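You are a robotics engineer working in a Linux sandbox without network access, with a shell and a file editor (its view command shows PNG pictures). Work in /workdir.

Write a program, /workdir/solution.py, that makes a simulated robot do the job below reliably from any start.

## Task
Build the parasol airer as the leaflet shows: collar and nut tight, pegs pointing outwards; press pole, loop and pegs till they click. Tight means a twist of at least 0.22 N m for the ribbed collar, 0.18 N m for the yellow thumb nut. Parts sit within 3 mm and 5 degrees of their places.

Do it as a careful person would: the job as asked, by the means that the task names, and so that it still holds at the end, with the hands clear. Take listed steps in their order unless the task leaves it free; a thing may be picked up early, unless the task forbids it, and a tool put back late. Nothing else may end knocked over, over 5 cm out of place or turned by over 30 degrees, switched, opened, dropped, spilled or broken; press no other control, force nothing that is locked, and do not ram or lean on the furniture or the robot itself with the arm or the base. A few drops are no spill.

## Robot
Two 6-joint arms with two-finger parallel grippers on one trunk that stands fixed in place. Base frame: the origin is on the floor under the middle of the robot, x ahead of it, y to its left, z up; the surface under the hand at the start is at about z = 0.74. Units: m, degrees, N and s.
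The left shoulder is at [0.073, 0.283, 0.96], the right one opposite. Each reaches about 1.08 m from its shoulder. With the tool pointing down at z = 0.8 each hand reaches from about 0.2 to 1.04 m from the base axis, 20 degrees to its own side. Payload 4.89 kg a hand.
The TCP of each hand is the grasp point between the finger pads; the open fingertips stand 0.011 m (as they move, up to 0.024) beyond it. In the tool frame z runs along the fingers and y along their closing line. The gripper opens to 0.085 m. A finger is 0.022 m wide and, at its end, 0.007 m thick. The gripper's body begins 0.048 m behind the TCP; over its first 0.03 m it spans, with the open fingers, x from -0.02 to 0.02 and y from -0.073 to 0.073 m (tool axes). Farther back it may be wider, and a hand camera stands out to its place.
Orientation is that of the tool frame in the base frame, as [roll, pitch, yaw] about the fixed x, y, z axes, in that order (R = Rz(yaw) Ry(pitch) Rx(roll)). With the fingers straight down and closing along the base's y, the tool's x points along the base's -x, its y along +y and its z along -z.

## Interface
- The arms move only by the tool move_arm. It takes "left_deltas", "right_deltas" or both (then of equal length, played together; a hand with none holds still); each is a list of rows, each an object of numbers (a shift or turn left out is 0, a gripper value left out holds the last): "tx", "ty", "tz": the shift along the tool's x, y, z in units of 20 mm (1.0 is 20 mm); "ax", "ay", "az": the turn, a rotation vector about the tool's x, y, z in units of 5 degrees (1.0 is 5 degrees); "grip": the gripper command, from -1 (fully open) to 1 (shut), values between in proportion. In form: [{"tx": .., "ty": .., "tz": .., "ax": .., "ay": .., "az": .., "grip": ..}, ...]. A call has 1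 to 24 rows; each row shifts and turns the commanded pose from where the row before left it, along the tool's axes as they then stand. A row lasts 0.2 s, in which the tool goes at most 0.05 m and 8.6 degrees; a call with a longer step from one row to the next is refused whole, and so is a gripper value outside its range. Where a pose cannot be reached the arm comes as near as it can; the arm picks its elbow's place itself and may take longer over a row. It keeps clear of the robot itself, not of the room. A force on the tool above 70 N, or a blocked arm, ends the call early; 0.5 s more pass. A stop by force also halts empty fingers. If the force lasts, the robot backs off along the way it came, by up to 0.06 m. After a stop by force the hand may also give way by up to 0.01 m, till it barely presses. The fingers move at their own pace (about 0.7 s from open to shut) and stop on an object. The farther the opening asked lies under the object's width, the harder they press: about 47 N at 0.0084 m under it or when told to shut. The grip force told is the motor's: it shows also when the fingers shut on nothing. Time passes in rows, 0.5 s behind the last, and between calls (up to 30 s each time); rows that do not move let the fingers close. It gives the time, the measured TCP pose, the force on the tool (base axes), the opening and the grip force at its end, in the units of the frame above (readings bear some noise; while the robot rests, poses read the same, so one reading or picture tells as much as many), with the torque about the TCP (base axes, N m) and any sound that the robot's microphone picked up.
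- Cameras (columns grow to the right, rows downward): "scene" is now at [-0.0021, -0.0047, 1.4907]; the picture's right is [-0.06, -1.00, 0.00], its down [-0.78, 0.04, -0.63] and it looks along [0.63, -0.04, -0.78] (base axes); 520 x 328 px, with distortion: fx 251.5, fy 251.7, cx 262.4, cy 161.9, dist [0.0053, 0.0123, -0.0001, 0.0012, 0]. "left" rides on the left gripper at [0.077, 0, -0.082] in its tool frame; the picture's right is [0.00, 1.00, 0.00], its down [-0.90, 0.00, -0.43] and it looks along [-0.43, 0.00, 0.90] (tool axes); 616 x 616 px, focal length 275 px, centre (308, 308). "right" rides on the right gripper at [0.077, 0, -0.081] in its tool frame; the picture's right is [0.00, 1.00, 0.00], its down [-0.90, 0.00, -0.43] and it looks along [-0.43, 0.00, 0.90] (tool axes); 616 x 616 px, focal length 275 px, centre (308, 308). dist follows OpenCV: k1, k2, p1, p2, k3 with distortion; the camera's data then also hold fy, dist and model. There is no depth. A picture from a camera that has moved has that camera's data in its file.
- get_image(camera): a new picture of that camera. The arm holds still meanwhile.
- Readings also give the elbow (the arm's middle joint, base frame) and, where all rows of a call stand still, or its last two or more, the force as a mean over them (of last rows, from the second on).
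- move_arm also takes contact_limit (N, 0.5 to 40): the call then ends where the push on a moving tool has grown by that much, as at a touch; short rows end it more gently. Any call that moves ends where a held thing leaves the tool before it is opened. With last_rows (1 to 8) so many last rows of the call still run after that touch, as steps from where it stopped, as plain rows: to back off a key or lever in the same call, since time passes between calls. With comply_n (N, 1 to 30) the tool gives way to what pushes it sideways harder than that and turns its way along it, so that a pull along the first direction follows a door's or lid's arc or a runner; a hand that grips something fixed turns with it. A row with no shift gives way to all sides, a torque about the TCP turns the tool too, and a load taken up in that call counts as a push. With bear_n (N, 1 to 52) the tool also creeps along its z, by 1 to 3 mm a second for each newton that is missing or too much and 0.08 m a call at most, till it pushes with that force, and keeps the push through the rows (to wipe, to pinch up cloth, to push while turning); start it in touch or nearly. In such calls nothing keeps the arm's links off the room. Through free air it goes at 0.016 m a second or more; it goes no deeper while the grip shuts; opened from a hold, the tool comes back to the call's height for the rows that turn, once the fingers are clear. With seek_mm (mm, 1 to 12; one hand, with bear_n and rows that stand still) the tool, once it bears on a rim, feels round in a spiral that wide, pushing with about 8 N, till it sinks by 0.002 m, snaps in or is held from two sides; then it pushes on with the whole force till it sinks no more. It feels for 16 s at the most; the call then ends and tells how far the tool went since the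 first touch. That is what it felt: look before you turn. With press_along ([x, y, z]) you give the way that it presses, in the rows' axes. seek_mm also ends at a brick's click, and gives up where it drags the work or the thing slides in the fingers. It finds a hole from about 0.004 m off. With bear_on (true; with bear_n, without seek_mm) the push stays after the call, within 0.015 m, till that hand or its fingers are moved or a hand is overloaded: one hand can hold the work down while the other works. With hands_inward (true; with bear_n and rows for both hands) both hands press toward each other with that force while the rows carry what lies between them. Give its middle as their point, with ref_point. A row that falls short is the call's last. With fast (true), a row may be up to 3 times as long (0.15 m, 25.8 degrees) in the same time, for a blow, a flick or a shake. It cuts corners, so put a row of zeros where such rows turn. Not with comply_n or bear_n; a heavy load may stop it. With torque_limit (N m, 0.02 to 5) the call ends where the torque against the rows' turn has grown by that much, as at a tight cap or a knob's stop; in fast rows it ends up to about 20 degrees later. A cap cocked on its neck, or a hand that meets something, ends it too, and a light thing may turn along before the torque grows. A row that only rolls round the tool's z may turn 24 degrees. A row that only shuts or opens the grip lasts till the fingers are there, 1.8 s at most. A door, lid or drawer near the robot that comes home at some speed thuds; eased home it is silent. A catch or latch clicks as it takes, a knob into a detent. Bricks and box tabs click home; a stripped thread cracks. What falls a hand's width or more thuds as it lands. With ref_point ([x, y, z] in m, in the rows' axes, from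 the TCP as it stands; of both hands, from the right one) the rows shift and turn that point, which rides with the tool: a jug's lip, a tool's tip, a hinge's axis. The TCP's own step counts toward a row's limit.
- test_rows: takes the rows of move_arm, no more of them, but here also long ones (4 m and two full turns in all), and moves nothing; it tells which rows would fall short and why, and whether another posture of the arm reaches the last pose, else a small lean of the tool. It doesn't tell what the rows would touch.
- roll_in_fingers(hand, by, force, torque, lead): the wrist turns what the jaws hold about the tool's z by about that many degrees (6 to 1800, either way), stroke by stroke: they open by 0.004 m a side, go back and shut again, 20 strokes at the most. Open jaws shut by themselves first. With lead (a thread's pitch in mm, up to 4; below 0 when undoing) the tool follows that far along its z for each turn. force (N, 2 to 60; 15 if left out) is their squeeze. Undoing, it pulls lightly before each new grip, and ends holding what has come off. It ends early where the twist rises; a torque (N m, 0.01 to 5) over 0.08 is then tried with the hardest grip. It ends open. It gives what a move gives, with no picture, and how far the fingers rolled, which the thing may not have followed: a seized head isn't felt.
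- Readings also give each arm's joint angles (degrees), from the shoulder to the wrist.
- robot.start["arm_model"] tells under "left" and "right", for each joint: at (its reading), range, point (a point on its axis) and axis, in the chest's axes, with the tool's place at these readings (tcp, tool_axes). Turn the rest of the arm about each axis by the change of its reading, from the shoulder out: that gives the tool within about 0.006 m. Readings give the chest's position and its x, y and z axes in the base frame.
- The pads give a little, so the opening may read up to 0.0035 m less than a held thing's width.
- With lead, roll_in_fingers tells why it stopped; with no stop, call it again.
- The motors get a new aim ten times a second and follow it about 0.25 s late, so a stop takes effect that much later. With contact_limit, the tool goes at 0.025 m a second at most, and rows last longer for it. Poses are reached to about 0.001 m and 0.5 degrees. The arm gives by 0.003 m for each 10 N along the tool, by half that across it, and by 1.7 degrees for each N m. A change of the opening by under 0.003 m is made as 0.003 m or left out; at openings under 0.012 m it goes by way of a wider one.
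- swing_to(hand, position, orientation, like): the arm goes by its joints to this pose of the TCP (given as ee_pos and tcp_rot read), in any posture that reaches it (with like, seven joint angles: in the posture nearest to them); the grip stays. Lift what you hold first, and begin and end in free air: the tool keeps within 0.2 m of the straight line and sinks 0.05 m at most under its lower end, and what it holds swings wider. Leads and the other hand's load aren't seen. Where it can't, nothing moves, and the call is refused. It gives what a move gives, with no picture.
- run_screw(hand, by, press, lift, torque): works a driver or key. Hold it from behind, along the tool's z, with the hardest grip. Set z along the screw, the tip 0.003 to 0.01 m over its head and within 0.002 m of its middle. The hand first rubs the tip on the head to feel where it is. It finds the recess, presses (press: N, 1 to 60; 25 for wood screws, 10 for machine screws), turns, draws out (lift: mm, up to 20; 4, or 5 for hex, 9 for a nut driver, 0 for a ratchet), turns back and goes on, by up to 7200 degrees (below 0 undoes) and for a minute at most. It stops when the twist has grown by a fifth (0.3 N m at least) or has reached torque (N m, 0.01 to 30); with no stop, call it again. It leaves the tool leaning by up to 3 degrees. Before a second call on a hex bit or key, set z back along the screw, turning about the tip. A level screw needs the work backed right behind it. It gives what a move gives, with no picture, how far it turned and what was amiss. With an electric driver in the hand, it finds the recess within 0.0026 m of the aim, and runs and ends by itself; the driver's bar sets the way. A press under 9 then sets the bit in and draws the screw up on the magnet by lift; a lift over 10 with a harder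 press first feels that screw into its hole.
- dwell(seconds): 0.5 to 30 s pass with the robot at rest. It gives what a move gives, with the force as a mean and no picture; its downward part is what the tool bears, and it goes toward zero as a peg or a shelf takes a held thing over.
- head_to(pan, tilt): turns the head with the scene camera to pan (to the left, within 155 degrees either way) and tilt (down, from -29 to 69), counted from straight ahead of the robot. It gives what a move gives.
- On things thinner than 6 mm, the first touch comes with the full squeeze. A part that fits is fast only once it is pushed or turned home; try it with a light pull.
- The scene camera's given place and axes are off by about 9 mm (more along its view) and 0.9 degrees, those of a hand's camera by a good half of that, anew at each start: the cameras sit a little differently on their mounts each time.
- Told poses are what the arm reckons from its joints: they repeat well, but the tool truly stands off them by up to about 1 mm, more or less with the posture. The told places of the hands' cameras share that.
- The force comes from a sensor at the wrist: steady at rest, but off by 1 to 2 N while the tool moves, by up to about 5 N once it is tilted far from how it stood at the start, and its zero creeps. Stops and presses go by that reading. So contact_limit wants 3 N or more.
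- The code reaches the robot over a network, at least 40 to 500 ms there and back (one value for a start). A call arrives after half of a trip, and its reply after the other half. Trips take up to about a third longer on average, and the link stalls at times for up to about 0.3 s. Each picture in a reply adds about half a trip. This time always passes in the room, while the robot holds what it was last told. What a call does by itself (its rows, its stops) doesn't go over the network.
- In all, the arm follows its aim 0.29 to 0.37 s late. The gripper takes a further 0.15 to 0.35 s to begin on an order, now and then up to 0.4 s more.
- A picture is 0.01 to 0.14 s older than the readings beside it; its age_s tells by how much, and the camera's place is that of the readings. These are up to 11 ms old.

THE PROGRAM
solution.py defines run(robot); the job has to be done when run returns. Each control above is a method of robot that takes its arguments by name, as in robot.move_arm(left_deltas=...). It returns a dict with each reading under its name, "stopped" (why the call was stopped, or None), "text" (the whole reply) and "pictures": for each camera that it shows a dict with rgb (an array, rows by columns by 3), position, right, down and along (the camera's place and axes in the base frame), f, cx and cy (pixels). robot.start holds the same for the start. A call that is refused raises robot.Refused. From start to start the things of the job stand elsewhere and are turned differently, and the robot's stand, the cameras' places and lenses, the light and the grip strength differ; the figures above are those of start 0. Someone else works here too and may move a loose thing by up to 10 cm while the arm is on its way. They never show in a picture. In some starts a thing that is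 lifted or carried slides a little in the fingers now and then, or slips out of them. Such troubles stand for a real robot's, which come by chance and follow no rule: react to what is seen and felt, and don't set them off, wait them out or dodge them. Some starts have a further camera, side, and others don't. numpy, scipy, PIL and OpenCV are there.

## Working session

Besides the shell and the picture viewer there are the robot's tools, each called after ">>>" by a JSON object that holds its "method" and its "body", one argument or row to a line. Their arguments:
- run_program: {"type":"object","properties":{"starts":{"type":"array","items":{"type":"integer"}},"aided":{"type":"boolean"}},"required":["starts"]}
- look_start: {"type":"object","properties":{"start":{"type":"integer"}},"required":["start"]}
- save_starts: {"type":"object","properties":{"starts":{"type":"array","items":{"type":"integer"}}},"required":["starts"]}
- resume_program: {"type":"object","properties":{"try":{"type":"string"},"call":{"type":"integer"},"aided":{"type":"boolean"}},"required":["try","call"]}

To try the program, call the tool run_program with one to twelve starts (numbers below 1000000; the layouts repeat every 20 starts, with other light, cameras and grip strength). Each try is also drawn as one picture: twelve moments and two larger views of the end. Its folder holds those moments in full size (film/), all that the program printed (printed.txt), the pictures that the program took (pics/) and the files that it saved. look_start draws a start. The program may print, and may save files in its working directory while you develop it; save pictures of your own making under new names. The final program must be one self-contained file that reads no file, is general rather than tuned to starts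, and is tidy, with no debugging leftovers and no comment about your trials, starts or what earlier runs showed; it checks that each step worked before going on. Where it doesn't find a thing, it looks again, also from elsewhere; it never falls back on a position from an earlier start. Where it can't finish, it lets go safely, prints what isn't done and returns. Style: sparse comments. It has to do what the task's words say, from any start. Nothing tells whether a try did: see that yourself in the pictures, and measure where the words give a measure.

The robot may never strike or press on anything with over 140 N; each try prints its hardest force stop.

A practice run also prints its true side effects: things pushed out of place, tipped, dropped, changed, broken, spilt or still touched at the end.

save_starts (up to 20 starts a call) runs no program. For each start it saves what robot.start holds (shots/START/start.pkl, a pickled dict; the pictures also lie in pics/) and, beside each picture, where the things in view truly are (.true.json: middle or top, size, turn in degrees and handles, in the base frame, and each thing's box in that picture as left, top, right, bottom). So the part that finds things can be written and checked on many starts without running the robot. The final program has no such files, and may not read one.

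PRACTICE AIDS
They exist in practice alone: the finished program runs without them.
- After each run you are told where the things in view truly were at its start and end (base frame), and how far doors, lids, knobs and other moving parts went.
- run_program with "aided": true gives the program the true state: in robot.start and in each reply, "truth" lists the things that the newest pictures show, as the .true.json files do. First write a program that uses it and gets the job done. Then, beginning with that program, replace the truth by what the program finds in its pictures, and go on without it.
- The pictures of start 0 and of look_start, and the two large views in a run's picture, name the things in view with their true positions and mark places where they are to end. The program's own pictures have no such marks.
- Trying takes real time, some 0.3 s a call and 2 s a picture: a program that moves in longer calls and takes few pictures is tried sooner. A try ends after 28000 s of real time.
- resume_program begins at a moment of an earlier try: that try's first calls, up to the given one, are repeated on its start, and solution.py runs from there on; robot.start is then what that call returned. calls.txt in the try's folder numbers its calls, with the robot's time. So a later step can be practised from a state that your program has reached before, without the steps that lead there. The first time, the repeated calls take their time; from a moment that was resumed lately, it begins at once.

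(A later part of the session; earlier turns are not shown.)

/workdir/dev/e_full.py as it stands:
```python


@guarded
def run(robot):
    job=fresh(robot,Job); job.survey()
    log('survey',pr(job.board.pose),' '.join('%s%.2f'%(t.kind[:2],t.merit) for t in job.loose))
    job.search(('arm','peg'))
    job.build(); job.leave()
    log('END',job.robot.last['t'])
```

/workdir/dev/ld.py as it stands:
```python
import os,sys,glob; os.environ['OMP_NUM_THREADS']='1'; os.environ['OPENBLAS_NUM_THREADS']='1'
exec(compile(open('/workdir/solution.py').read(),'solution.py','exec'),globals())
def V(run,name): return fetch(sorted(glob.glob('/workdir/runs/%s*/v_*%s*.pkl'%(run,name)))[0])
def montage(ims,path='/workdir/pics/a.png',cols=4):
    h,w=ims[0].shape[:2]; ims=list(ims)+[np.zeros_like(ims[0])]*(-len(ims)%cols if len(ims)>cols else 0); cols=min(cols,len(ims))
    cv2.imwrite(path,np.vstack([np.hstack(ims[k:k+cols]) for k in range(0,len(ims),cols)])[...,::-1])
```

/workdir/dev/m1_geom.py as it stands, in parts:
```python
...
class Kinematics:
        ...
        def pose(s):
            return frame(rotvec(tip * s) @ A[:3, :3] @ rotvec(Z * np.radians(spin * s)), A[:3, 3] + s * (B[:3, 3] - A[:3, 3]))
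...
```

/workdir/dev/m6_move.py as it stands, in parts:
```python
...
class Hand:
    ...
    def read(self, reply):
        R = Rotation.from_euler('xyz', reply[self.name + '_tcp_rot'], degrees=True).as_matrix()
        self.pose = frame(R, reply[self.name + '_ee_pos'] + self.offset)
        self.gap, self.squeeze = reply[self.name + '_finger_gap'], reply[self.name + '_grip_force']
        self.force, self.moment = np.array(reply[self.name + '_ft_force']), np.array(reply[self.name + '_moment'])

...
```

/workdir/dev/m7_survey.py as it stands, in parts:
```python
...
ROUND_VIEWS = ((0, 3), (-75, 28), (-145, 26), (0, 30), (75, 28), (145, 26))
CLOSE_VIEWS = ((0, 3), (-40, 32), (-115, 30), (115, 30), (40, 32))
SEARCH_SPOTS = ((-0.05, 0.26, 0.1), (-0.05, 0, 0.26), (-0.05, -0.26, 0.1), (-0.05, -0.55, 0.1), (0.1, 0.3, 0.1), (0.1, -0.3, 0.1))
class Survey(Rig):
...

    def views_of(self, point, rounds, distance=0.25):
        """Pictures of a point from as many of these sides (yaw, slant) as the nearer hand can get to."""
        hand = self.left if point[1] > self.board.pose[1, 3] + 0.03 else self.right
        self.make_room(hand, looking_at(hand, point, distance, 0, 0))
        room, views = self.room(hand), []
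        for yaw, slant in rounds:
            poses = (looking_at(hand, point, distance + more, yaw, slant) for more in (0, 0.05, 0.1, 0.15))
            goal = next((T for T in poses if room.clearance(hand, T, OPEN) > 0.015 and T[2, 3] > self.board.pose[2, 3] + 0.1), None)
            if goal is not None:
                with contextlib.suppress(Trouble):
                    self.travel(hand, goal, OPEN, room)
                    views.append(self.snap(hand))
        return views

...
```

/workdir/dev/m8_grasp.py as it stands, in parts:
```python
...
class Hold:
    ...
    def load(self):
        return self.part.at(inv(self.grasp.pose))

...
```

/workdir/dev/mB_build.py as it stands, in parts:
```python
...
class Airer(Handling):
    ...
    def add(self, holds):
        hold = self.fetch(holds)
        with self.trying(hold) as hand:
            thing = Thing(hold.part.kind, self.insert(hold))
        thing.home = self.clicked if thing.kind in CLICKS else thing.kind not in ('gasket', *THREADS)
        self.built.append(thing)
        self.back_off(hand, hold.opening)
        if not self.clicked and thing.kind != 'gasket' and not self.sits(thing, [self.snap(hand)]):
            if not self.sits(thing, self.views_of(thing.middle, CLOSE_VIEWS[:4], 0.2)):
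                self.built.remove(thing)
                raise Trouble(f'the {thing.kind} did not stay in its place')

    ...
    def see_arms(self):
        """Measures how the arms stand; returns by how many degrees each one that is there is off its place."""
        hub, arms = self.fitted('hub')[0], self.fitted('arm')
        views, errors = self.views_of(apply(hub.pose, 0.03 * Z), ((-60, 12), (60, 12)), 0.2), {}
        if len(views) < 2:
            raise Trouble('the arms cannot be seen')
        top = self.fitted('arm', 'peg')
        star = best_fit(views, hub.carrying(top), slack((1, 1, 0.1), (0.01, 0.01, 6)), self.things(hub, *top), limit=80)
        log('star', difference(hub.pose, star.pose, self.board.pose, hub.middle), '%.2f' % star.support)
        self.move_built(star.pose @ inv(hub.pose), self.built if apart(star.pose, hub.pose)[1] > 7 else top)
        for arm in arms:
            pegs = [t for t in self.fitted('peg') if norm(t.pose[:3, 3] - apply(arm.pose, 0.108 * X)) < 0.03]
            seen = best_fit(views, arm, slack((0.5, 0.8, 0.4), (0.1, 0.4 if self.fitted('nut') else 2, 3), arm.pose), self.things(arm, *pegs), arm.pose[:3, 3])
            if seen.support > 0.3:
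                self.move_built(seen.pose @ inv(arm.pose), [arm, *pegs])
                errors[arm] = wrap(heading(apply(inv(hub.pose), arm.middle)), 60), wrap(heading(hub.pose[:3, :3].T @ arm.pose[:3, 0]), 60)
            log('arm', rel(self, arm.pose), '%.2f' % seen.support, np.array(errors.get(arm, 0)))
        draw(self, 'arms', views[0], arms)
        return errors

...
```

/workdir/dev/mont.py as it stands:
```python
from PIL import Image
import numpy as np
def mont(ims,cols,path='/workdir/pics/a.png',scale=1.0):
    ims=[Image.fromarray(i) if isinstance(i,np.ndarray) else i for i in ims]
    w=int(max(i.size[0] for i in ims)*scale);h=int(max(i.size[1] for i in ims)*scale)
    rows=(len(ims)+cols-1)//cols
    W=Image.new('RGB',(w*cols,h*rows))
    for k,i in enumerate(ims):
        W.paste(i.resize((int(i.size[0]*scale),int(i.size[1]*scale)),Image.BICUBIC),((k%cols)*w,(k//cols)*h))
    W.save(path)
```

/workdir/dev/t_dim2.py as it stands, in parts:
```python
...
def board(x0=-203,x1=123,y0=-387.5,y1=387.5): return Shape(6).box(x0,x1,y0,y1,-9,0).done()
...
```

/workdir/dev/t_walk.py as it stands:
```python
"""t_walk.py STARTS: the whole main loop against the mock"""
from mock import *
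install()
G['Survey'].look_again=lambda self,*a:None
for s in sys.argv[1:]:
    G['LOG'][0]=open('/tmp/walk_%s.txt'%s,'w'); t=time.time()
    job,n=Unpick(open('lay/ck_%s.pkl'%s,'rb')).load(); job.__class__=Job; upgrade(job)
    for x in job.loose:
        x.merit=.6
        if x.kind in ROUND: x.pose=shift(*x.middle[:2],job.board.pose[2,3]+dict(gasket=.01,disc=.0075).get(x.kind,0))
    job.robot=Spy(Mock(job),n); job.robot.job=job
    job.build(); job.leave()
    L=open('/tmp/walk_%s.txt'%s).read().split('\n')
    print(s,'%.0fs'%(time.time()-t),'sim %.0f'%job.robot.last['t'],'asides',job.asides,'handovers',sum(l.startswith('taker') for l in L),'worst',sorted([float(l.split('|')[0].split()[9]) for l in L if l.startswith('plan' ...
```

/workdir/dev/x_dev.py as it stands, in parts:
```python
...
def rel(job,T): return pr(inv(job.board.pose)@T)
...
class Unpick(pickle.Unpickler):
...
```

```bash
cd /workdir/dev; cat t_why.py t_stuck.py mklay.py; ls ../runs; python3 - <<'E'
exec(open('ld.py').read())
for s in (4,10,6,12):
    job,n=Unpick(open('lay/ck_%s.pkl'%s,'rb')).load()
    print(s,job.board.pose[:3,3])
    for t in job.loose:
        if t.kind in('arm','peg') : print(' ',t.kind,rel(job,t.pose),'%.2f'%getattr(t,'merit',0))
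E
```

```text
from mock import *
G['log']=lambda *a:None
for arg in sys.argv[1:]:
    s,kind,x,y=arg.split(','); job,n=Unpick(open('/workdir/dev/lay/ck_%s.pkl'%s,'rb')).load(); job.__class__=Planner; O=job.board.pose[:3,3]
    t=min((t for t in job.loose if t.kind==kind),key=lambda t:norm(t.middle[:2]-O[:2]-np.array([x,y],float)*MM))
    job.loose=[t]
    H=job.picks(t); fin=sorted([h for h in H if h.cost<np.inf],key=lambda h:h.cost); ok=[(i,h) for i,h in enumerate(fin) if h.check()]
    print(arg,len(H),len(fin),len(ok))
    for i,h in sorted(ok,key=lambda o:o[1].cost)[:6]:
        a=Route(h.hand,h.room,h.opening,None).leads_out(h.tool@shift(0,0,-BACK_OFF)); b=Route(h.hand,h.room,h.grasp.width,h.load()).leads_out(h.lift())
        print('  ',i,h.hand.name,'%.1f w%.0f o%.0f'%(h.cost,h.grasp.width*1000,h.opening*1000),rel(job,h.tool),a,b,'lift %.0f'%((h.lift()-h.tool)[2,3]*1000), bool(job.resting_place(h.hand,h.grasp,t)))
"""t_stuck.py start kind x y : best clearance of any grasp, with only fixed things and own kind around"""
from mock import *
from mont import mont
G['log']=lambda *a:None
ims=[]
for arg in sys.argv[1:]:
    s,kind,x,y=arg.split(','); job,n=Unpick(open('/workdir/dev/lay/ck_%s.pkl'%s,'rb')).load(); job.__class__=Planner; O=job.board.pose[:3,3]
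    t=min((t for t in job.loose if t.kind==kind),key=lambda t:norm(t.middle[:2]-O[:2]-np.array([x,y],float)*MM))
    room=Room(job.things(*job.loose),job.board); gs=found_grasps(t); res=[]
    for g in gs:
        T=t.pose@g.pose
        if T[2,2]>-.4 or room.floor(apply(T,gripper(min(g.width+.007,OPEN)).hull))<0: continue
        res.append((min(room.gap_to(b) for gap in (g.width,min(g.width+.007,OPEN)) for b in job.left.body(T,gap)),g,T))
    res.sort(key=lambda r:-r[0]); print(arg,rel(job,t.pose),'low %.1f'%((apply(t.pose,t.shape.hull)[:,2].min()-O[2])*1000),len(gs),len(res),'ok',sum(r[0]>.0007 for r in res),'spared',sum(r[0]>.0007 and r[1].spares(t.shape) for r in res))
    for c,g,T in res[:3]: print('   %.1f w%.0f c%.1f %s %s'%(c*1000,g.width*1000,g.cost,g.spares(t.shape),rel(job,T)))
    V=fetch('lay/views_%s.pkl'%s)['left' if t.middle[1]>O[1] else 'right']
    ims+=[overlay(v,[t],size=260,pad=25) for v in V[:6:1]]
mont(ims,6)
"""mklay.py starts: perceived layouts -> lay/ck_N.pkl (job checkpoints for the mock)"""
import sys,os; from mock import *
import data
os.makedirs('lay',exist_ok=True)
def views_of(s):
    if s in (0,17,19):
        job,n=Unpick(open('/workdir/runs/009_start%d/ck_survey.pkl'%s,'rb')).load(); V=fetch('/workdir/runs/009_start%d/views.pkl'%s)
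        return dict(left=V[0],right=V[1]),job.board.pose[:3,3],job
    V,O,truth,cal=data.survey(s)
    class R: start=data.start(s); Refused=Exception
    job=Airer(R); job.robot=Spy(R)
    for h in job.hands:
        h.mount=cal[h.name][0]
        W=[]
        for v in V[h.name]:
            w=View(dict(rgb=v.rgb,f=v.f,cx=v.centre[0]+.5,cy=v.centre[1]+.5),v.pose,[Thing('hand',b.pose,gripper(.085)) for b in v.blockers]); w.grey=v.grey; W.append(w)
        V[h.name]=W
    job.board=Thing('board',shift(O))
    return V,O,job
if __name__=='__main__':
  for s in map(int,sys.argv[1:]):
    t=time.time(); V,O,job=views_of(s); origin=job.board.pose
    job.built,job.fixed,job.loose=[Thing('foot',origin)],[Thing('racks',origin)],[]
    both=V['left']+V['right']
    job.fixed.append(find_leaflet(both,job.board,job.things()))
    for kind,count in KIT.items():
        side=dict(peg=1,arm=1,pole=0).get(kind,-1)
        low,high=origin[:3,3]+[(-0.27,-0.47 if side<0 else -0.13,-0.014),(0.2,0.47 if side>0 else 0.13,0.1)]
        job.loose+=find(V['left' if side>0 else 'right'] if side else both,kind,count,low,high,job.things(),job.board)
    for h in job.hands: h.aim=h.pose=pointing_down(apply(origin,(-.1,h.side*.42,.27)))
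    job.robot=Spy(type('R',(),dict(start=0,Refused=Exception)))
    with open('lay/ck_%d.pkl'%s,'wb') as f: Pick(f).dump((job,0))
    with open('lay/views_%d.pkl'%s,'wb') as f: Pick(f).dump(V)
    print(s,'%.0fs'%(time.time()-t),{k:n-sum(t.kind==k for t in job.loose) for k,n in KIT.items() if n!=sum(t.kind==k for t in job.loose)},' '.join('%s%.2f'%(t.kind[0],t.merit) for t in job.loose),flush=True)
002_start1
003_start0
004_start0
005_start0
006_start0
007_start1
007_start2
007_start3
007_start8
008_start10
008_start11
008_start12
008_start13
008_start14
008_start15
008_start16
008_start4
008_start5
008_start6
008_start7
008_start9
009_start0
009_start17
009_start19
009_start9
010_start9
011_start9
012_start9
013_start9
014_start9
015_start9
016_start9
017_start9
018_start9
019_start9
020_start9
021_start9
022_start9
4 [ 0.73 -0.09  0.75]
  peg (-99.0 321.5 71.4) (0.1 1.7 -179.4) 0.44
  peg (-55.3 261.8 6.0) (80.3 -32.3 -146.0) 0.56
  peg (-54.0 385.7 15.5) (81.5 -1.0 -163.7) 0.55
  peg (-54.1 259.5 6.0) (79.7 -34.5 47.4) 0.53
  peg (111.6 195.6 6.6) (81.1 0.3 -20.0) 0.47
  peg (-152.5 200.1 16.8) (81.1 1.7 -26.0) 0.45
  arm (-15.2 250.5 18.5) (-0.2 0.1 0.0) 0.67
  arm (-15.1 324.5 18.3) (0.4 -0.0 0.0) 0.63
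  arm (-15.0 176.6 18.6) (-0.3 -0.0 0.0) 0.61
  arm (-15.0 361.5 18.1) (0.8 0.0 0.0) 0.58
  arm (-15.1 287.5 18.4) (0.1 -0.0 -0.0) 0.58
  arm (-152.5 187.8 4.6) (93.5 -1.5 109.2) 0.59
10 [0.73 0.06 0.75]
  peg (-99.4 207.6 71.5) (-0.1 1.6 -179.6) 0.43
  peg (-99.3 245.5 71.5) (-0.1 1.5 -179.4) 0.43
  peg (-99.3 283.5 71.4) (0.0 1.6 -179.1) 0.41
  peg (108.4 368.5 15.9) (80.9 -1.3 -166.9) 0.49
  peg (-105.9 136.9 7.2) (94.4 -26.7 -60.5) 0.48
  peg (-145.6 249.1 15.9) (80.5 -1.1 160.9) 0.46
  arm (-15.2 213.4 18.9) (-0.8 -0.0 0.1) 0.64
  arm (102.0 71.2 4.9) (91.8 -1.4 138.8) 0.63
  arm (-50.0 137.7 5.6) (98.4 -1.7 97.9) 0.57
  arm (-97.0 320.8 4.9) (86.2 -0.4 -157.8) 0.53
  arm (-163.2 95.2 16.3) (6.3 1.5 -90.7) 0.32
  arm (-42.6 352.1 31.7) (4.6 16.1 14.9) 0.63
6 [ 0.64 -0.04  0.75]
  peg (-99.1 207.6 71.7) (-0.1 1.5 -179.5) 0.33
  peg (-43.8 377.3 16.0) (80.9 -2.2 -168.8) 0.50
  peg (-118.0 319.0 15.9) (81.1 0.3 49.3) 0.44
  peg (-231.3 -10.3 -2.4) (67.5 -65.7 -8.2) 0.44
  peg (-180.3 354.0 15.9) (78.7 0.1 50.6) 0.41
  peg (-210.7 199.0 16.3) (81.3 2.3 -12.7) 0.36
  arm (-15.1 287.9 18.6) (1.8 -0.2 -0.1) 0.55
  arm (-15.2 213.3 18.8) (-0.8 -0.1 0.1) 0.54
  arm (-15.1 361.4 18.7) (2.1 -0.1 0.0) 0.50
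  arm (-15.1 176.7 18.7) (-0.2 -0.0 0.0) 0.49
  arm (-75.4 102.8 4.5) (97.3 -2.3 86.2) 0.57
  arm (44.0 331.5 24.6) (0.7 9.0 -0.9) 0.34
12 [0.64 0.06 0.75]
  peg (-99.2 245.5 71.7) (0.0 1.9 -179.5) 0.49
  peg (-99.2 207.6 71.8) (0.0 1.8 -179.5) 0.46
  peg (-184.6 119.8 6.4) (64.1 -39.7 112.3) 0.66
  peg (70.0 288.7 26.0) (76.2 13.8 -43.8) 0.63
  peg (-60.6 373.0 15.7) (81.0 -0.3 -145.5) 0.61
  peg (-64.2 211.0 16.1) (80.6 -0.6 -5.8) 0.58
  arm (-15.3 250.4 19.3) (0.0 -0.0 0.0) 0.67
  arm (-15.3 213.5 19.3) (-0.4 0.0 -0.0) 0.64
  arm (-165.0 356.2 5.0) (91.1 -1.0 -87.4) 0.67
  arm (-228.9 329.1 4.7) (-88.4 0.1 47.7) 0.65
  arm (28.3 305.3 5.7) (96.7 -0.4 87.8) 0.61
```

```bash
cd /workdir/dev; grep '^plan peg' /tmp/walk_4.txt | cut -c1-150; grep '^urgent' /tmp/walk_4.txt | uniq | cut -c1-200;  python3 t_stuck.py 4,peg,-55,262 4,peg,-40,240 4,peg,-80,260 4,peg,-140,220 4,peg,-70,380
```

```text
plan peg (-99.0 321.5 71.4) (0.1 1.7 -179.4) right 1.37 w14 o30 (-102.8 321.5 98.7) (179.9 -1.7 0.6) | right 0.21 w14 o24 (0.0 -130.2 215.0) (180.0 0.
plan peg (111.6 195.6 6.6) (81.1 0.3 -20.0) left 0.52 w13 o29 (138.6 211.2 29.6) (179.7 0.0 -110.0) | left 0.67 w13 o27 (-35.0 249.9 140.6) (-180.0 -4
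plan peg (-54.0 385.7 15.5) (81.5 -1.0 -163.7) left 2.75 w15 o22 (-53.9 332.2 32.3) (-166.0 0.0 106.3) | left 0.71 w15 o29 (-38.4 265.9 128.0) (-178.3
plan peg (-55.3 261.8 6.0) (80.3 -32.3 -146.0) left 3.31 w15 o22 (-46.9 237.9 41.6) (-159.5 -18.8 117.1) | left 1.05 w15 o29 (-33.1 253.2 148.1) (177.
plan peg (-152.5 200.1 16.8) (81.1 1.7 -26.0) left 0.66 w12 o28 (-161.1 200.5 34.0) (-170.5 19.7 157.5) | left -0.96 w12 o28 (-175.4 232.4 34.9) (-169
plan peg (-167.1 235.7 17.8) (80.5 0.0 0.0) left 1.29 w15 o31 (-151.5 283.5 31.2) (167.0 0.0 90.0) | left 0.84 w15 o29 (-39.5 263.8 128.1) (178.2 40.4
urgent [('loop', '(53 -134 8)')]
urgent []
4,peg,-55,262 (-54.1 259.5 6.0) (79.7 -34.5 47.4) low -0.7 1998 776 ok 15 spared 15
   9.3 w14 c2.1 True (-49.6 262.0 40.5) (145.5 -49.6 165.0)
   9.0 w14 c1.7 True (-47.7 261.5 38.2) (145.5 -49.6 165.0)
   8.1 w14 c1.6 True (-49.0 263.7 36.7) (145.5 -49.6 165.0)
4,peg,-40,240 (-55.3 261.8 6.0) (80.3 -32.3 -146.0) low -0.7 2002 756 ok 105 spared 91
   5.9 w14 c2.3 True (-55.9 253.5 43.7) (160.7 0.0 -56.0)
   5.9 w14 c2.3 True (-55.9 253.5 43.7) (-160.7 0.0 124.0)
   4.8 w13 c1.9 True (-49.5 252.5 42.8) (146.1 16.8 -67.0)
4,peg,-80,260 (-54.1 259.5 6.0) (79.7 -34.5 47.4) low -0.7 1998 776 ok 15 spared 15
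   9.3 w14 c2.1 True (-49.6 262.0 40.5) (145.5 -49.6 165.0)
   9.0 w14 c1.7 True (-47.7 261.5 38.2) (145.5 -49.6 165.0)
   8.1 w14 c1.6 True (-49.0 263.7 36.7) (145.5 -49.6 165.0)
4,peg,-140,220 (-152.5 200.1 16.8) (81.1 1.7 -26.0) low 0.3 2754 1760 ok 303 spared 296
   14.7 w14 c2.2 True (-162.6 197.1 40.1) (-175.9 0.0 -25.7)
   14.7 w14 c2.2 True (-162.6 197.1 40.1) (175.9 0.0 154.3)
   14.5 w13 c2.1 True (-159.9 195.8 42.6) (-175.9 0.0 -25.7)
4,peg,-70,380 (-54.0 385.7 15.5) (81.5 -1.0 -163.7) low 0.1 2784 1854 ok 387 spared 348
   9.2 w12 c0.9 False (-55.7 387.3 42.4) (171.5 0.0 -163.8)
   9.2 w12 c0.9 False (-55.7 387.3 42.4) (-171.5 0.0 16.2)
   9.2 w12 c0.6 False (-55.8 387.7 39.9) (171.5 0.0 -163.8)
```

View /workdir/pics/a.png

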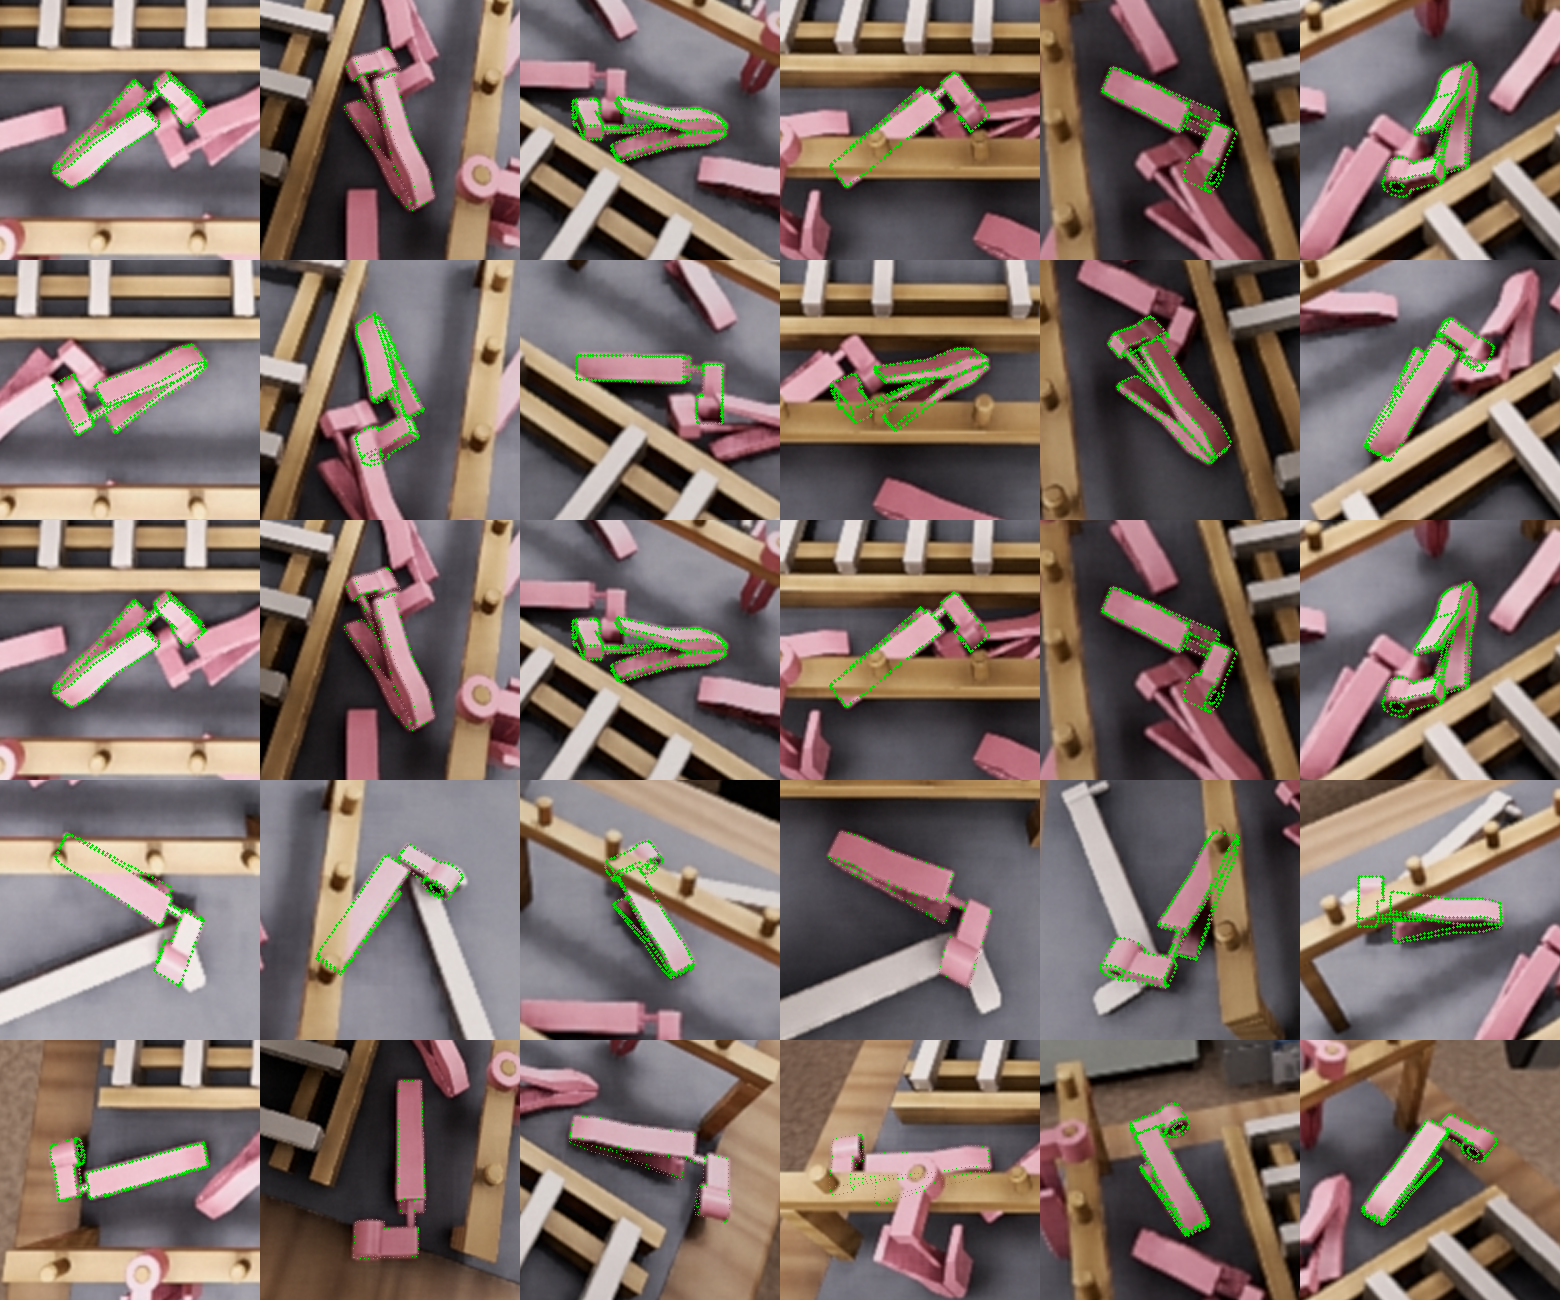

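```bash
cd /workdir/dev; python3 - <<'E'
import re
s=open('m7_survey.py').read()
s=s.replace('''    def views_of(self, point, rounds, distance=0.25):
        """Pictures of a point from as many of these sides (yaw, slant) as the nearer hand can get to."""
        hand = self.left if point[1] > self.board.pose[1, 3] + 0.03 else self.right
''','''    def views_of(self, point, rounds, distance=0.25, enough=5):
        """Pictures of a point from those of these sides (yaw, slant) that the nearer hand can get to."""
        hand = self.left if point[1] > 0 else self.right
''')
s=s.replace('''            if goal is not None:
                with contextlib''','''            if goal is not None and len(views) < enough:
                with contextlib''')
s=s.replace("CLOSE_VIEWS = ((0, 3), (-40, 32), (-115, 30), (115, 30), (40, 32))","CLOSE_VIEWS = ((0, 3), (-40, 32), (-115, 30), (115, 30), (40, 32), (0, 30), (-75, 40), (75, 40))")
open('m7_survey.py','w').write(s)
s=open('mB_build.py').read()
s=s.replace("((-60, 12), (60, 12)), 0.2), {}","((-60, 12), (60, 12), (0, 12), *CLOSE_VIEWS), 0.2, 2), {}")
s=s.replace("CLOSE_VIEWS[:4], 0.2)","CLOSE_VIEWS, 0.2, 3)")
open('mB_build.py','w').write(s)
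s=open('mC_job.py').read()
s=s.replace("CLOSE_VIEWS[:4], 0.2)","CLOSE_VIEWS, 0.2, 3)")
open('mC_job.py','w').write(s)
E
./mk.sh x_dev.py e_full.py; (timeout 570 python3 t_walk.py 7 8 17 > /tmp/w1.txt 2>&1 &) ; timeout 570 python3 t_walk.py 13 19 1 > /tmp/w2.txt 2>&1; sleep 15; cat /tmp/w1.txt /tmp/w2.txt
```

```text
7 64s sim 949 asides 1 handovers 7 worst [1.94, 1.99, 2.01] []
8 66s sim 978 asides 1 handovers 9 worst [1.52, 1.94, 4.42] []
17 56s sim 949 asides 1 handovers 8 worst [1.78, 2.11, 3.44] []
Not done: arm (1 of 6)
Not done: disc (1 of 1)
Not done: nut (1 of 1)
Not done: loop (1 of 1)
Not done: peg (6 of 6)
13 50s sim 428 asides 1 handovers 2 worst [0.66, 1.4, 2.1] ["there is no way to take the arm') ", "there is no way to take the arm') ", "there is no way to take the arm') ", "there is no way to take the arm') "]
19 63s sim 982 asides 2 handovers 8 worst [2.09, 2.14, 2.53] []
1 68s sim 978 asides 2 handovers 8 worst [2.06, 2.26, 2.48] []
```

>>> {"method": "run_program", "body": {
  "starts": [20,29,23,25]
}}

```text
start 20: the program ran to its end; ended at 56 s after 29 calls; force stops 0; side effects: none; picture: runs/023_start20/film.png
truly, at the start (base frame, m): drip dish middle [0.67, -0.335, 0.758], turned -90.0 degrees; dish gasket middle [0.535, -0.385, 0.761], turned -90.0 degrees; slotted hub middle [0.617, -0.216, 0.76], turned 10.0 degrees; airer arm middle [0.675, 0.322, 0.77], turned 0.0 degrees; airer arm middle [0.666, 0.29, 0.755], turned 88.0 degrees; airer arm middle [0.585, 0.235, 0.755], turned 93.0 degrees; airer arm middle [0.744, 0.22, 0.76], turned -1.0 degrees; airer arm middle [0.675, 0.174, 0.77], turned 0.0 degrees; airer arm middle [0.675, 0.137, 0.77], turned 0.0 degrees; clamp disc middle [0.467, -0.29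, 0.761], turned -90.0 degrees; ribbed collar middle [0.54, -0.295, 0.757], turned -90.0 degrees; six-sided pole middle [0.47, -0.043, 0.769], turned 98.0 degrees; clip-on peg middle [0.465, 0.168, 0.756], turned 138.0 degrees; clip-on peg middle [0.472, 0.284, 0.756], turned -77.0 degrees; clip-on peg middle [0.453, 0.224, 0.756], turned 163.0 degrees; clip-on peg middle [0.527, 0.21, 0.795], turned -180.0 degrees
truly, at the end (base frame, m): drip dish middle [0.67, -0.335, 0.758], turned -90.0 degrees; dish gasket middle [0.535, -0.385, 0.761], turned -90.0 degrees; slotted hub middle [0.617, -0.216, 0.76], turned 10.0 degrees; airer arm middle [0.675, 0.322, 0.77], turned 0.0 degrees; airer arm middle [0.666, 0.29, 0.755], turned 88.0 degrees; airer arm middle [0.585, 0.235, 0.755], turned 93.0 degrees; airer arm middle [0.744, 0.22, 0.76], turned -1.0 degrees; airer arm middle [0.675, 0.174, 0.77], turned 0.0 degrees; airer arm middle [0.675, 0.137, 0.77], turned 0.0 degrees; clamp disc middle [0.467, -0.29, 0.761], turned -90.0 degrees; ribbed collar middle [0.54, -0.295, 0.757], turned -90.0 degrees; six-sided pole middle [0.47, -0.043, 0.769], turned 98.0 degrees; clip-on peg middle [0.465, 0.168, 0.756], turned 138.0 degrees; clip-on peg middle [0.472, 0.284, 0.756], turned -77.0 degrees; clip-on peg middle [0.453, 0.224, 0.756], turned 163.0 degrees; clip-on peg middle [0.527, 0.21, 0.795], turned -180.0 degrees
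EXC TypeError("can't multiply sequence by non-int of type 'numpy.bool'")

start 29: the program ran to its end; ended at 1910 s after 913 calls; force stops 0; side effects: none; picture: runs/023_start29/film.png
truly, at the start (base frame, m): drip dish middle [0.62, -0.285, 0.758], turned -90.0 degrees; dish gasket middle [0.485, -0.335, 0.761], turned -90.0 degrees; slotted hub middle [0.509, -0.114, 0.76], turned -72.0 degrees; airer arm middle [0.625, 0.372, 0.77], turned 0.0 degrees; airer arm middle [0.625, 0.335, 0.77], turned 0.0 degrees; airer arm middle [0.422, 0.261, 0.755], turned 105.0 degrees; airer arm middle [0.625, 0.261, 0.77], turned 0.0 degrees; airer arm middle [0.625, 0.224, 0.77], turned 0.0 degrees; airer arm middle [0.666, 0.145, 0.756], turned 165.0 degrees; clamp disc middle [0.417, -0.24, 0.761], turned -90.0 degrees; ribbed collar middle [0.49, -0.245, 0.757], turned -90.0 degrees; six-sided pole middle [0.42, 0.007, 0.769], turned 97.0 degrees; clip-on peg middle [0.521, 0.229, 0.756], turned 164.0 degrees; clip-on peg middle [0.488, 0.362, 0.756], turned 67.0 degrees; clip-on peg middle [0.477, 0.298, 0.795], turned -180.0 degrees; clip-on peg middle [0.477, 0.26, 0.795], turned -180.0 degrees
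truly, at the end (base frame, m): drip dish middle [0.586, 0.01, 0.776], turned -96.0 degrees; dish gasket middle [0.587, 0.01, 0.772], turned -89.0 degrees; slotted hub middle [0.586, 0.009, 0.914], turned -91.0 degrees; airer arm middle [0.651, -0.027, 0.927], turned -29.0 degrees; airer arm middle [0.584, -0.065, 0.927], turned -91.0 degrees; airer arm middle [0.587, 0.084, 0.927], turned 89.0 degrees; airer arm middle [0.65, 0.047, 0.927], turned 31.0 degrees; airer arm middle [0.522, -0.029, 0.927], turned -149.0 degrees; airer arm middle [0.521, 0.047, 0.927], turned 150.0 degrees; clamp disc middle [0.587, 0.009, 0.941], turned -104.0 degrees; ribbed collar middle [0.587, 0.01, 0.783], turned -94.0 degrees; six-sided pole middle [0.587, 0.01, 0.87], turned -30.0 degrees; clip-on peg middle [0.706, 0.076, 0.911], turned 31.0 degrees; clip-on peg middle [0.593, 0.147, 0.911], turned 90.0 degrees; clip-on peg middle [0.704, -0.061, 0.911], turned -29.0 degrees; clip-on peg middle [0.466, -0.057, 0.911], turned -151.0 degrees

start 23: the program ran to its end; ended at 257 s after 173 calls; force stops 0; side effects: none; picture: runs/023_start23/film.png
truly, at the start (base frame, m): drip dish middle [0.67, -0.285, 0.758], turned -90.0 degrees; dish gasket middle [0.535, -0.335, 0.761], turned -90.0 degrees; slotted hub middle [0.475, -0.155, 0.76], turned -90.0 degrees; airer arm middle [0.675, 0.372, 0.77], turned 0.0 degrees; airer arm middle [0.675, 0.335, 0.77], turned 0.0 degrees; airer arm middle [0.568, 0.263, 0.755], turned 90.0 degrees; airer arm middle [0.675, 0.261, 0.77], turned 0.0 degrees; airer arm middle [0.675, 0.224, 0.77], turned 0.0 degrees; airer arm middle [0.675, 0.187, 0.77], turned 0.0 degrees; clamp disc middle [0.467, -0.24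, 0.761], turned -90.0 degrees; ribbed collar middle [0.634, -0.152, 0.757], turned -34.0 degrees; six-sided pole middle [0.47, 0.007, 0.769], turned 97.0 degrees; clip-on peg middle [0.515, 0.378, 0.756], turned -175.0 degrees; clip-on peg middle [0.445, 0.362, 0.756], turned 20.0 degrees; clip-on peg middle [0.527, 0.298, 0.795], turned -180.0 degrees; clip-on peg middle [0.482, 0.255, 0.756], turned -133.0 degrees
truly, at the end (base frame, m): drip dish middle [0.634, 0.011, 0.776], turned -88.0 degrees; dish gasket middle [0.535, -0.335, 0.761], turned -89.0 degrees; slotted hub middle [0.475, -0.155, 0.76], turned -90.0 degrees; airer arm middle [0.675, 0.372, 0.77], turned 0.0 degrees; airer arm middle [0.675, 0.335, 0.77], turned 0.0 degrees; airer arm middle [0.568, 0.263, 0.755], turned 90.0 degrees; airer arm middle [0.675, 0.261, 0.77], turned 0.0 degrees; airer arm middle [0.675, 0.224, 0.77], turned 0.0 degrees; airer arm middle [0.675, 0.187, 0.77], turned 0.0 degrees; clamp disc middle [0.467, -0.24, 0.761], turned -90.0 degrees; ribbed collar middle [0.634, -0.152, 0.757], turned -34.0 degrees; six-sided pole middle [0.47, 0.007, 0.769], turned 97.0 degrees; clip-on peg middle [0.515, 0.378, 0.756], turned -175.0 degrees; clip-on peg middle [0.445, 0.362, 0.756], turned 20.0 degrees; clip-on peg middle [0.527, 0.298, 0.795], turned -180.0 degrees; clip-on peg middle [0.482, 0.255, 0.756], turned -133.0 degrees
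Not done: gasket (1 of 1)
Not done: collar (1 of 1)
Not done: pole (1 of 1)
Not done: hub (1 of 1)
Not done: arm (6 of 6)
Not done: disc (1 of 1)
Not done: nut (1 of 1)
Not done: loop (1 of 1)
Not done: peg (6 of 6)

start 25: the program ran to its end; ended at 619 s after 317 calls; force stops 0; side effects: none; picture: runs/023_start25/film.png
truly, at the start (base frame, m): drip dish middle [0.898, -0.45, 0.758], turned -168.0 degrees; dish gasket middle [0.685, -0.485, 0.761], turned -90.0 degrees; slotted hub middle [0.625, -0.305, 0.76], turned -90.0 degrees; airer arm middle [0.606, 0.14, 0.755], turned -44.0 degrees; airer arm middle [0.857, 0.198, 0.77], turned -8.0 degrees; airer arm middle [0.825, 0.148, 0.77], turned 0.0 degrees; airer arm middle [0.825, 0.111, 0.77], turned 0.0 degrees; airer arm middle [0.825, 0.074, 0.77], turned 0.0 degrees; airer arm middle [0.825, 0.037, 0.77], turned 0.0 degrees; clamp disc middle [0.617, -0.39, 0.761], turned -90.0 degrees; ribbed collar middle [0.808, -0.267, 0.757], turned -158.0 degrees; six-sided pole middle [0.62, -0.143, 0.769], turned 98.0 degrees; clip-on peg middle [0.624, 0.198, 0.756], turned -98.0 degrees; clip-on peg middle [0.677, 0.186, 0.795], turned -180.0 degrees; clip-on peg middle [0.677, 0.148, 0.795], turned -180.0 degrees; clip-on peg middle [0.663, 0.078, 0.754], turned 118.0 degrees
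truly, at the end (base frame, m): drip dish middle [0.785, -0.141, 0.776], turned -163.0 degrees; dish gasket middle [0.786, -0.14, 0.772], turned -90.0 degrees; slotted hub middle [0.785, -0.14, 0.915], turned -88.0 degrees; airer arm middle [0.606, 0.14, 0.755], turned -44.0 degrees; airer arm middle [0.857, 0.198, 0.77], turned -8.0 degrees; airer arm middle [0.825, 0.148, 0.77], turned 0.0 degrees; airer arm middle [0.825, 0.111, 0.77], turned 0.0 degrees; airer arm middle [0.852, -0.175, 0.921], turned -28.0 degrees; airer arm middle [0.825, 0.031, 0.77], turned -7.0 degrees; clamp disc middle [0.617, -0.39, 0.761], turned -90.0 degrees; ribbed collar middle [0.785, -0.14, 0.783], turned -166.0 degrees; six-sided pole middle [0.785, -0.14, 0.87], turned -28.0 degrees; clip-on peg middle [0.624, 0.198, 0.756], turned -98.0 degrees; clip-on peg middle [0.677, 0.186, 0.795], turned -180.0 degrees; clip-on peg middle [0.677, 0.148, 0.795], turned -180.0 degrees; clip-on peg middle [0.663, 0.078, 0.754], turned 118.0 degrees
Not done: arm (5 of 6)
Not done: disc (1 of 1)
Not done: nut (1 of 1)
Not done: loop (1 of 1)
Not done: peg (6 of 6)
```

```bash
cd /workdir/dev; tail -15 ../runs/023_start20/log.txt | cut -c1-220; echo ----; grep -A8 TROUBLE ../runs/023_start23/log.txt | grep -v '^#' | cut -c1-220 | head -50; echo ---; grep -n TROUBLE ../runs/023_start2[59]/log.txt | cut -c1-200
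```

```text
Traceback (most recent call last):
  File "solution.py", line 2318, in run
    try: f(robot)
         ~^^^^^^^
  File "solution.py", line 2334, in run
    job.search(('arm','peg'))
    ~~~~~~~~~~^^^^^^^^^^^^^^^
  File "solution.py", line 1389, in search
    self.look_again(apply(self.board.pose, (x, y, 0)), height)
    ~~~~~~~~~~~~~~~^^^^^^^^^^^^^^^^^^^^^^^^^^^^^^^^^^^^^^^^^^^
  File "solution.py", line 1375, in look_again
    self.loose += [seen] * is_sure(seen)
                  ~~~~~~~^~~~~~~~~~~~~~~
TypeError: can't multiply sequence by non-int of type 'numpy.bool'

----
TROUBLE Trouble('the gasket is not held as it was') 
== checkpoint 045 call 45
--
TROUBLE TypeError("can't multiply sequence by non-int of type 'numpy.bool'") Traceback (most recent call last):
  File "solution.py", line 2206, in build
    self.recover()
    ~~~~~~~~~~~~^^
  File "solution.py", line 2197, in recover
    self.look_again(spot, 0.26 if norm((spot - self.built[0].middle)[:2]) < 0.2 else 0.1)
    ~~~~~~~~~~~~~~~^^^^^^^^^^^^^^^^^^^^^^^^^^^^^^^^^^^^^^^^^^^^^^^^^^^^^^^^^^^^^^^^^^^^^^
  File "solution.py", line 1375, in look_again
    self.loose += [seen] * is_sure(seen)
--
TROUBLE TypeError("can't multiply sequence by non-int of type 'numpy.bool'") Traceback (most recent call last):
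  File "solution.py", line 2206, in build
    self.recover()
    ~~~~~~~~~~~~^^
  File "solution.py", line 2197, in recover
    self.look_again(spot, 0.26 if norm((spot - self.built[0].middle)[:2]) < 0.2 else 0.1)
    ~~~~~~~~~~~~~~~^^^^^^^^^^^^^^^^^^^^^^^^^^^^^^^^^^^^^^^^^^^^^^^^^^^^^^^^^^^^^^^^^^^^^^
  File "solution.py", line 1375, in look_again
    self.loose += [seen] * is_sure(seen)
--
TROUBLE TypeError("can't multiply sequence by non-int of type 'numpy.bool'") Traceback (most recent call last):
  File "solution.py", line 2206, in build
    self.recover()
    ~~~~~~~~~~~~^^
  File "solution.py", line 2197, in recover
    self.look_again(spot, 0.26 if norm((spot - self.built[0].middle)[:2]) < 0.2 else 0.1)
    ~~~~~~~~~~~~~~~^^^^^^^^^^^^^^^^^^^^^^^^^^^^^^^^^^^^^^^^^^^^^^^^^^^^^^^^^^^^^^^^^^^^^^
  File "solution.py", line 1375, in look_again
    self.loose += [seen] * is_sure(seen)
--
TROUBLE TypeError("can't multiply sequence by non-int of type 'numpy.bool'") Traceback (most recent call last):
  File "solution.py", line 2206, in build
    self.recover()
    ~~~~~~~~~~~~^^
  File "solution.py", line 2197, in recover
    self.look_again(spot, 0.26 if norm((spot - self.built[0].middle)[:2]) < 0.2 else 0.1)
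    ~~~~~~~~~~~~~~~^^^^^^^^^^^^^^^^^^^^^^^^^^^^^^^^^^^^^^^^^^^^^^^^^^^^^^^^^^^^^^^^^^^^^^
  File "solution.py", line 1375, in look_again
    self.loose += [seen] * is_sure(seen)
--
TROUBLE TypeError("can't multiply sequence by non-int of type 'numpy.bool'") Traceback (most recent call last):
  File "solution.py", line 2206, in build
    self.recover()
    ~~~~~~~~~~~~^^
  File "solution.py", line 2197, in recover
    self.look_again(spot, 0.26 if norm((spot - self.built[0].middle)[:2]) < 0.2 else 0.1)
    ~~~~~~~~~~~~~~~^^^^^^^^^^^^^^^^^^^^^^^^^^^^^^^^^^^^^^^^^^^^^^^^^^^^^^^^^^^^^^^^^^^^^^
---
../runs/023_start25/log.txt:172:TROUBLE TypeError("can't multiply sequence by non-int of type 'numpy.bool'")           ~~~~~~~~~^^
../runs/023_start25/log.txt:198:TROUBLE TypeError("can't multiply sequence by non-int of type 'numpy.bool'") Traceback (most recent call last):
../runs/023_start25/log.txt:251:TROUBLE Trouble('the arm slipped in the fingers') 
../runs/023_start25/log.txt:261:TROUBLE TypeError("can't multiply sequence by non-int of type 'numpy.bool'") Traceback (most recent call last):
../runs/023_start25/log.txt:281:TROUBLE TypeError("can't multiply sequence by non-int of type 'numpy.bool'") Traceback (most recent call last):
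../runs/023_start25/log.txt:301:TROUBLE TypeError("can't multiply sequence by non-int of type 'numpy.bool'") Traceback (most recent call last):
../runs/023_start25/log.txt:321:TROUBLE TypeError("can't multiply sequence by non-int of type 'numpy.bool'") Traceback (most recent call last):
../runs/023_start25/log.txt:341:TROUBLE TypeError("can't multiply sequence by non-int of type 'numpy.bool'") Traceback (most recent call last):
../runs/023_start25/log.txt:361:TROUBLE TypeError("can't multiply sequence by non-int of type 'numpy.bool'") Traceback (most recent call last):
../runs/023_start25/log.txt:389:TROUBLE TypeError("can't multiply sequence by non-int of type 'numpy.bool'") e "solution.py", line 2206, in build
../runs/023_start25/log.txt:411:TROUBLE TypeError("can't multiply sequence by non-int of type 'numpy.bool'") Traceback (most recent call last):
../runs/023_start25/log.txt:431:TROUBLE TypeError("can't multiply sequence by non-int of type 'numpy.bool'") Traceback (most recent call last):
../runs/023_start25/log.txt:451:TROUBLE TypeError("can't multiply sequence by non-int of type 'numpy.bool'") Traceback (most recent call last):
../runs/023_start25/log.txt:471:TROUBLE TypeError("can't multiply sequence by non-int of type 'numpy.bool'") Traceback (most recent call last):
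../runs/023_start29/log.txt:63:TROUBLE Trouble('the collar is not where it was') 
../runs/023_start29/log.txt:73:TROUBLE TypeError("can't multiply sequence by non-int of type 'numpy.bool'") Traceback (most recent call last):
../runs/023_start29/log.txt:93:TROUBLE TypeError("can't multiply sequence by non-int of type 'numpy.bool'") Traceback (most recent call last):
../runs/023_start29/log.txt:113:TROUBLE TypeError("can't multiply sequence by non-int of type 'numpy.bool'") Traceback (most recent call last):
../runs/023_start29/log.txt:133:TROUBLE TypeError("can't multiply sequence by non-int of type 'numpy.bool'") Traceback (most recent call last):
../runs/023_start29/log.txt:153:TROUBLE TypeError("can't multiply sequence by non-int of type 'numpy.bool'") Traceback (most recent call last):
../runs/023_start29/log.txt:288:TROUBLE TypeError("can't multiply sequence by non-int of type 'numpy.bool'")           ~~~~~~~~~^^
../runs/023_start29/log.txt:314:TROUBLE TypeError("can't multiply sequence by non-int of type 'numpy.bool'") Traceback (most recent call last):
../runs/023_start29/log.txt:334:TROUBLE TypeError("can't multiply sequence by non-int of type 'numpy.bool'") Traceback (most recent call last):
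../runs/023_start29/log.txt:748:TROUBLE TypeError("can't multiply sequence by non-int of type 'numpy.bool'")           ~~~~~~~~~^^
../runs/023_start29/log.txt:813:TROUBLE Trouble('the peg slipped in the fingers') 
../runs/023_start29/log.txt:824:TROUBLE TypeError("can't multiply sequence by non-int of type 'numpy.bool'") Traceback (most recent call last):
../runs/023_start29/log.txt:844:TROUBLE TypeError("can't multiply sequence by non-int of type 'numpy.bool'") Traceback (most recent call last):
../runs/023_start29/log.txt:864:TROUBLE TypeError("can't multiply sequence by non-int of type 'numpy.bool'") Traceback (most recent call last):
../runs/023_start29/log.txt:999:TROUBLE Trouble('the peg slipped in the fingers') 
../runs/023_start29/log.txt:1009:TROUBLE TypeError("can't multiply sequence by non-int of type 'numpy.bool'") Traceback (most recent call last):
../runs/023_start29/log.txt:1052:TROUBLE TypeError("can't multiply sequence by non-int of type 'numpy.bool'") File "solution.py", line 2186, in work
../runs/023_start29/log.txt:1124:TROUBLE Trouble('the right hand did not arrive') 
../runs/023_start29/log.txt:1135:TROUBLE TypeError("can't multiply sequence by non-int of type 'numpy.bool'") Traceback (most recent call last):
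```

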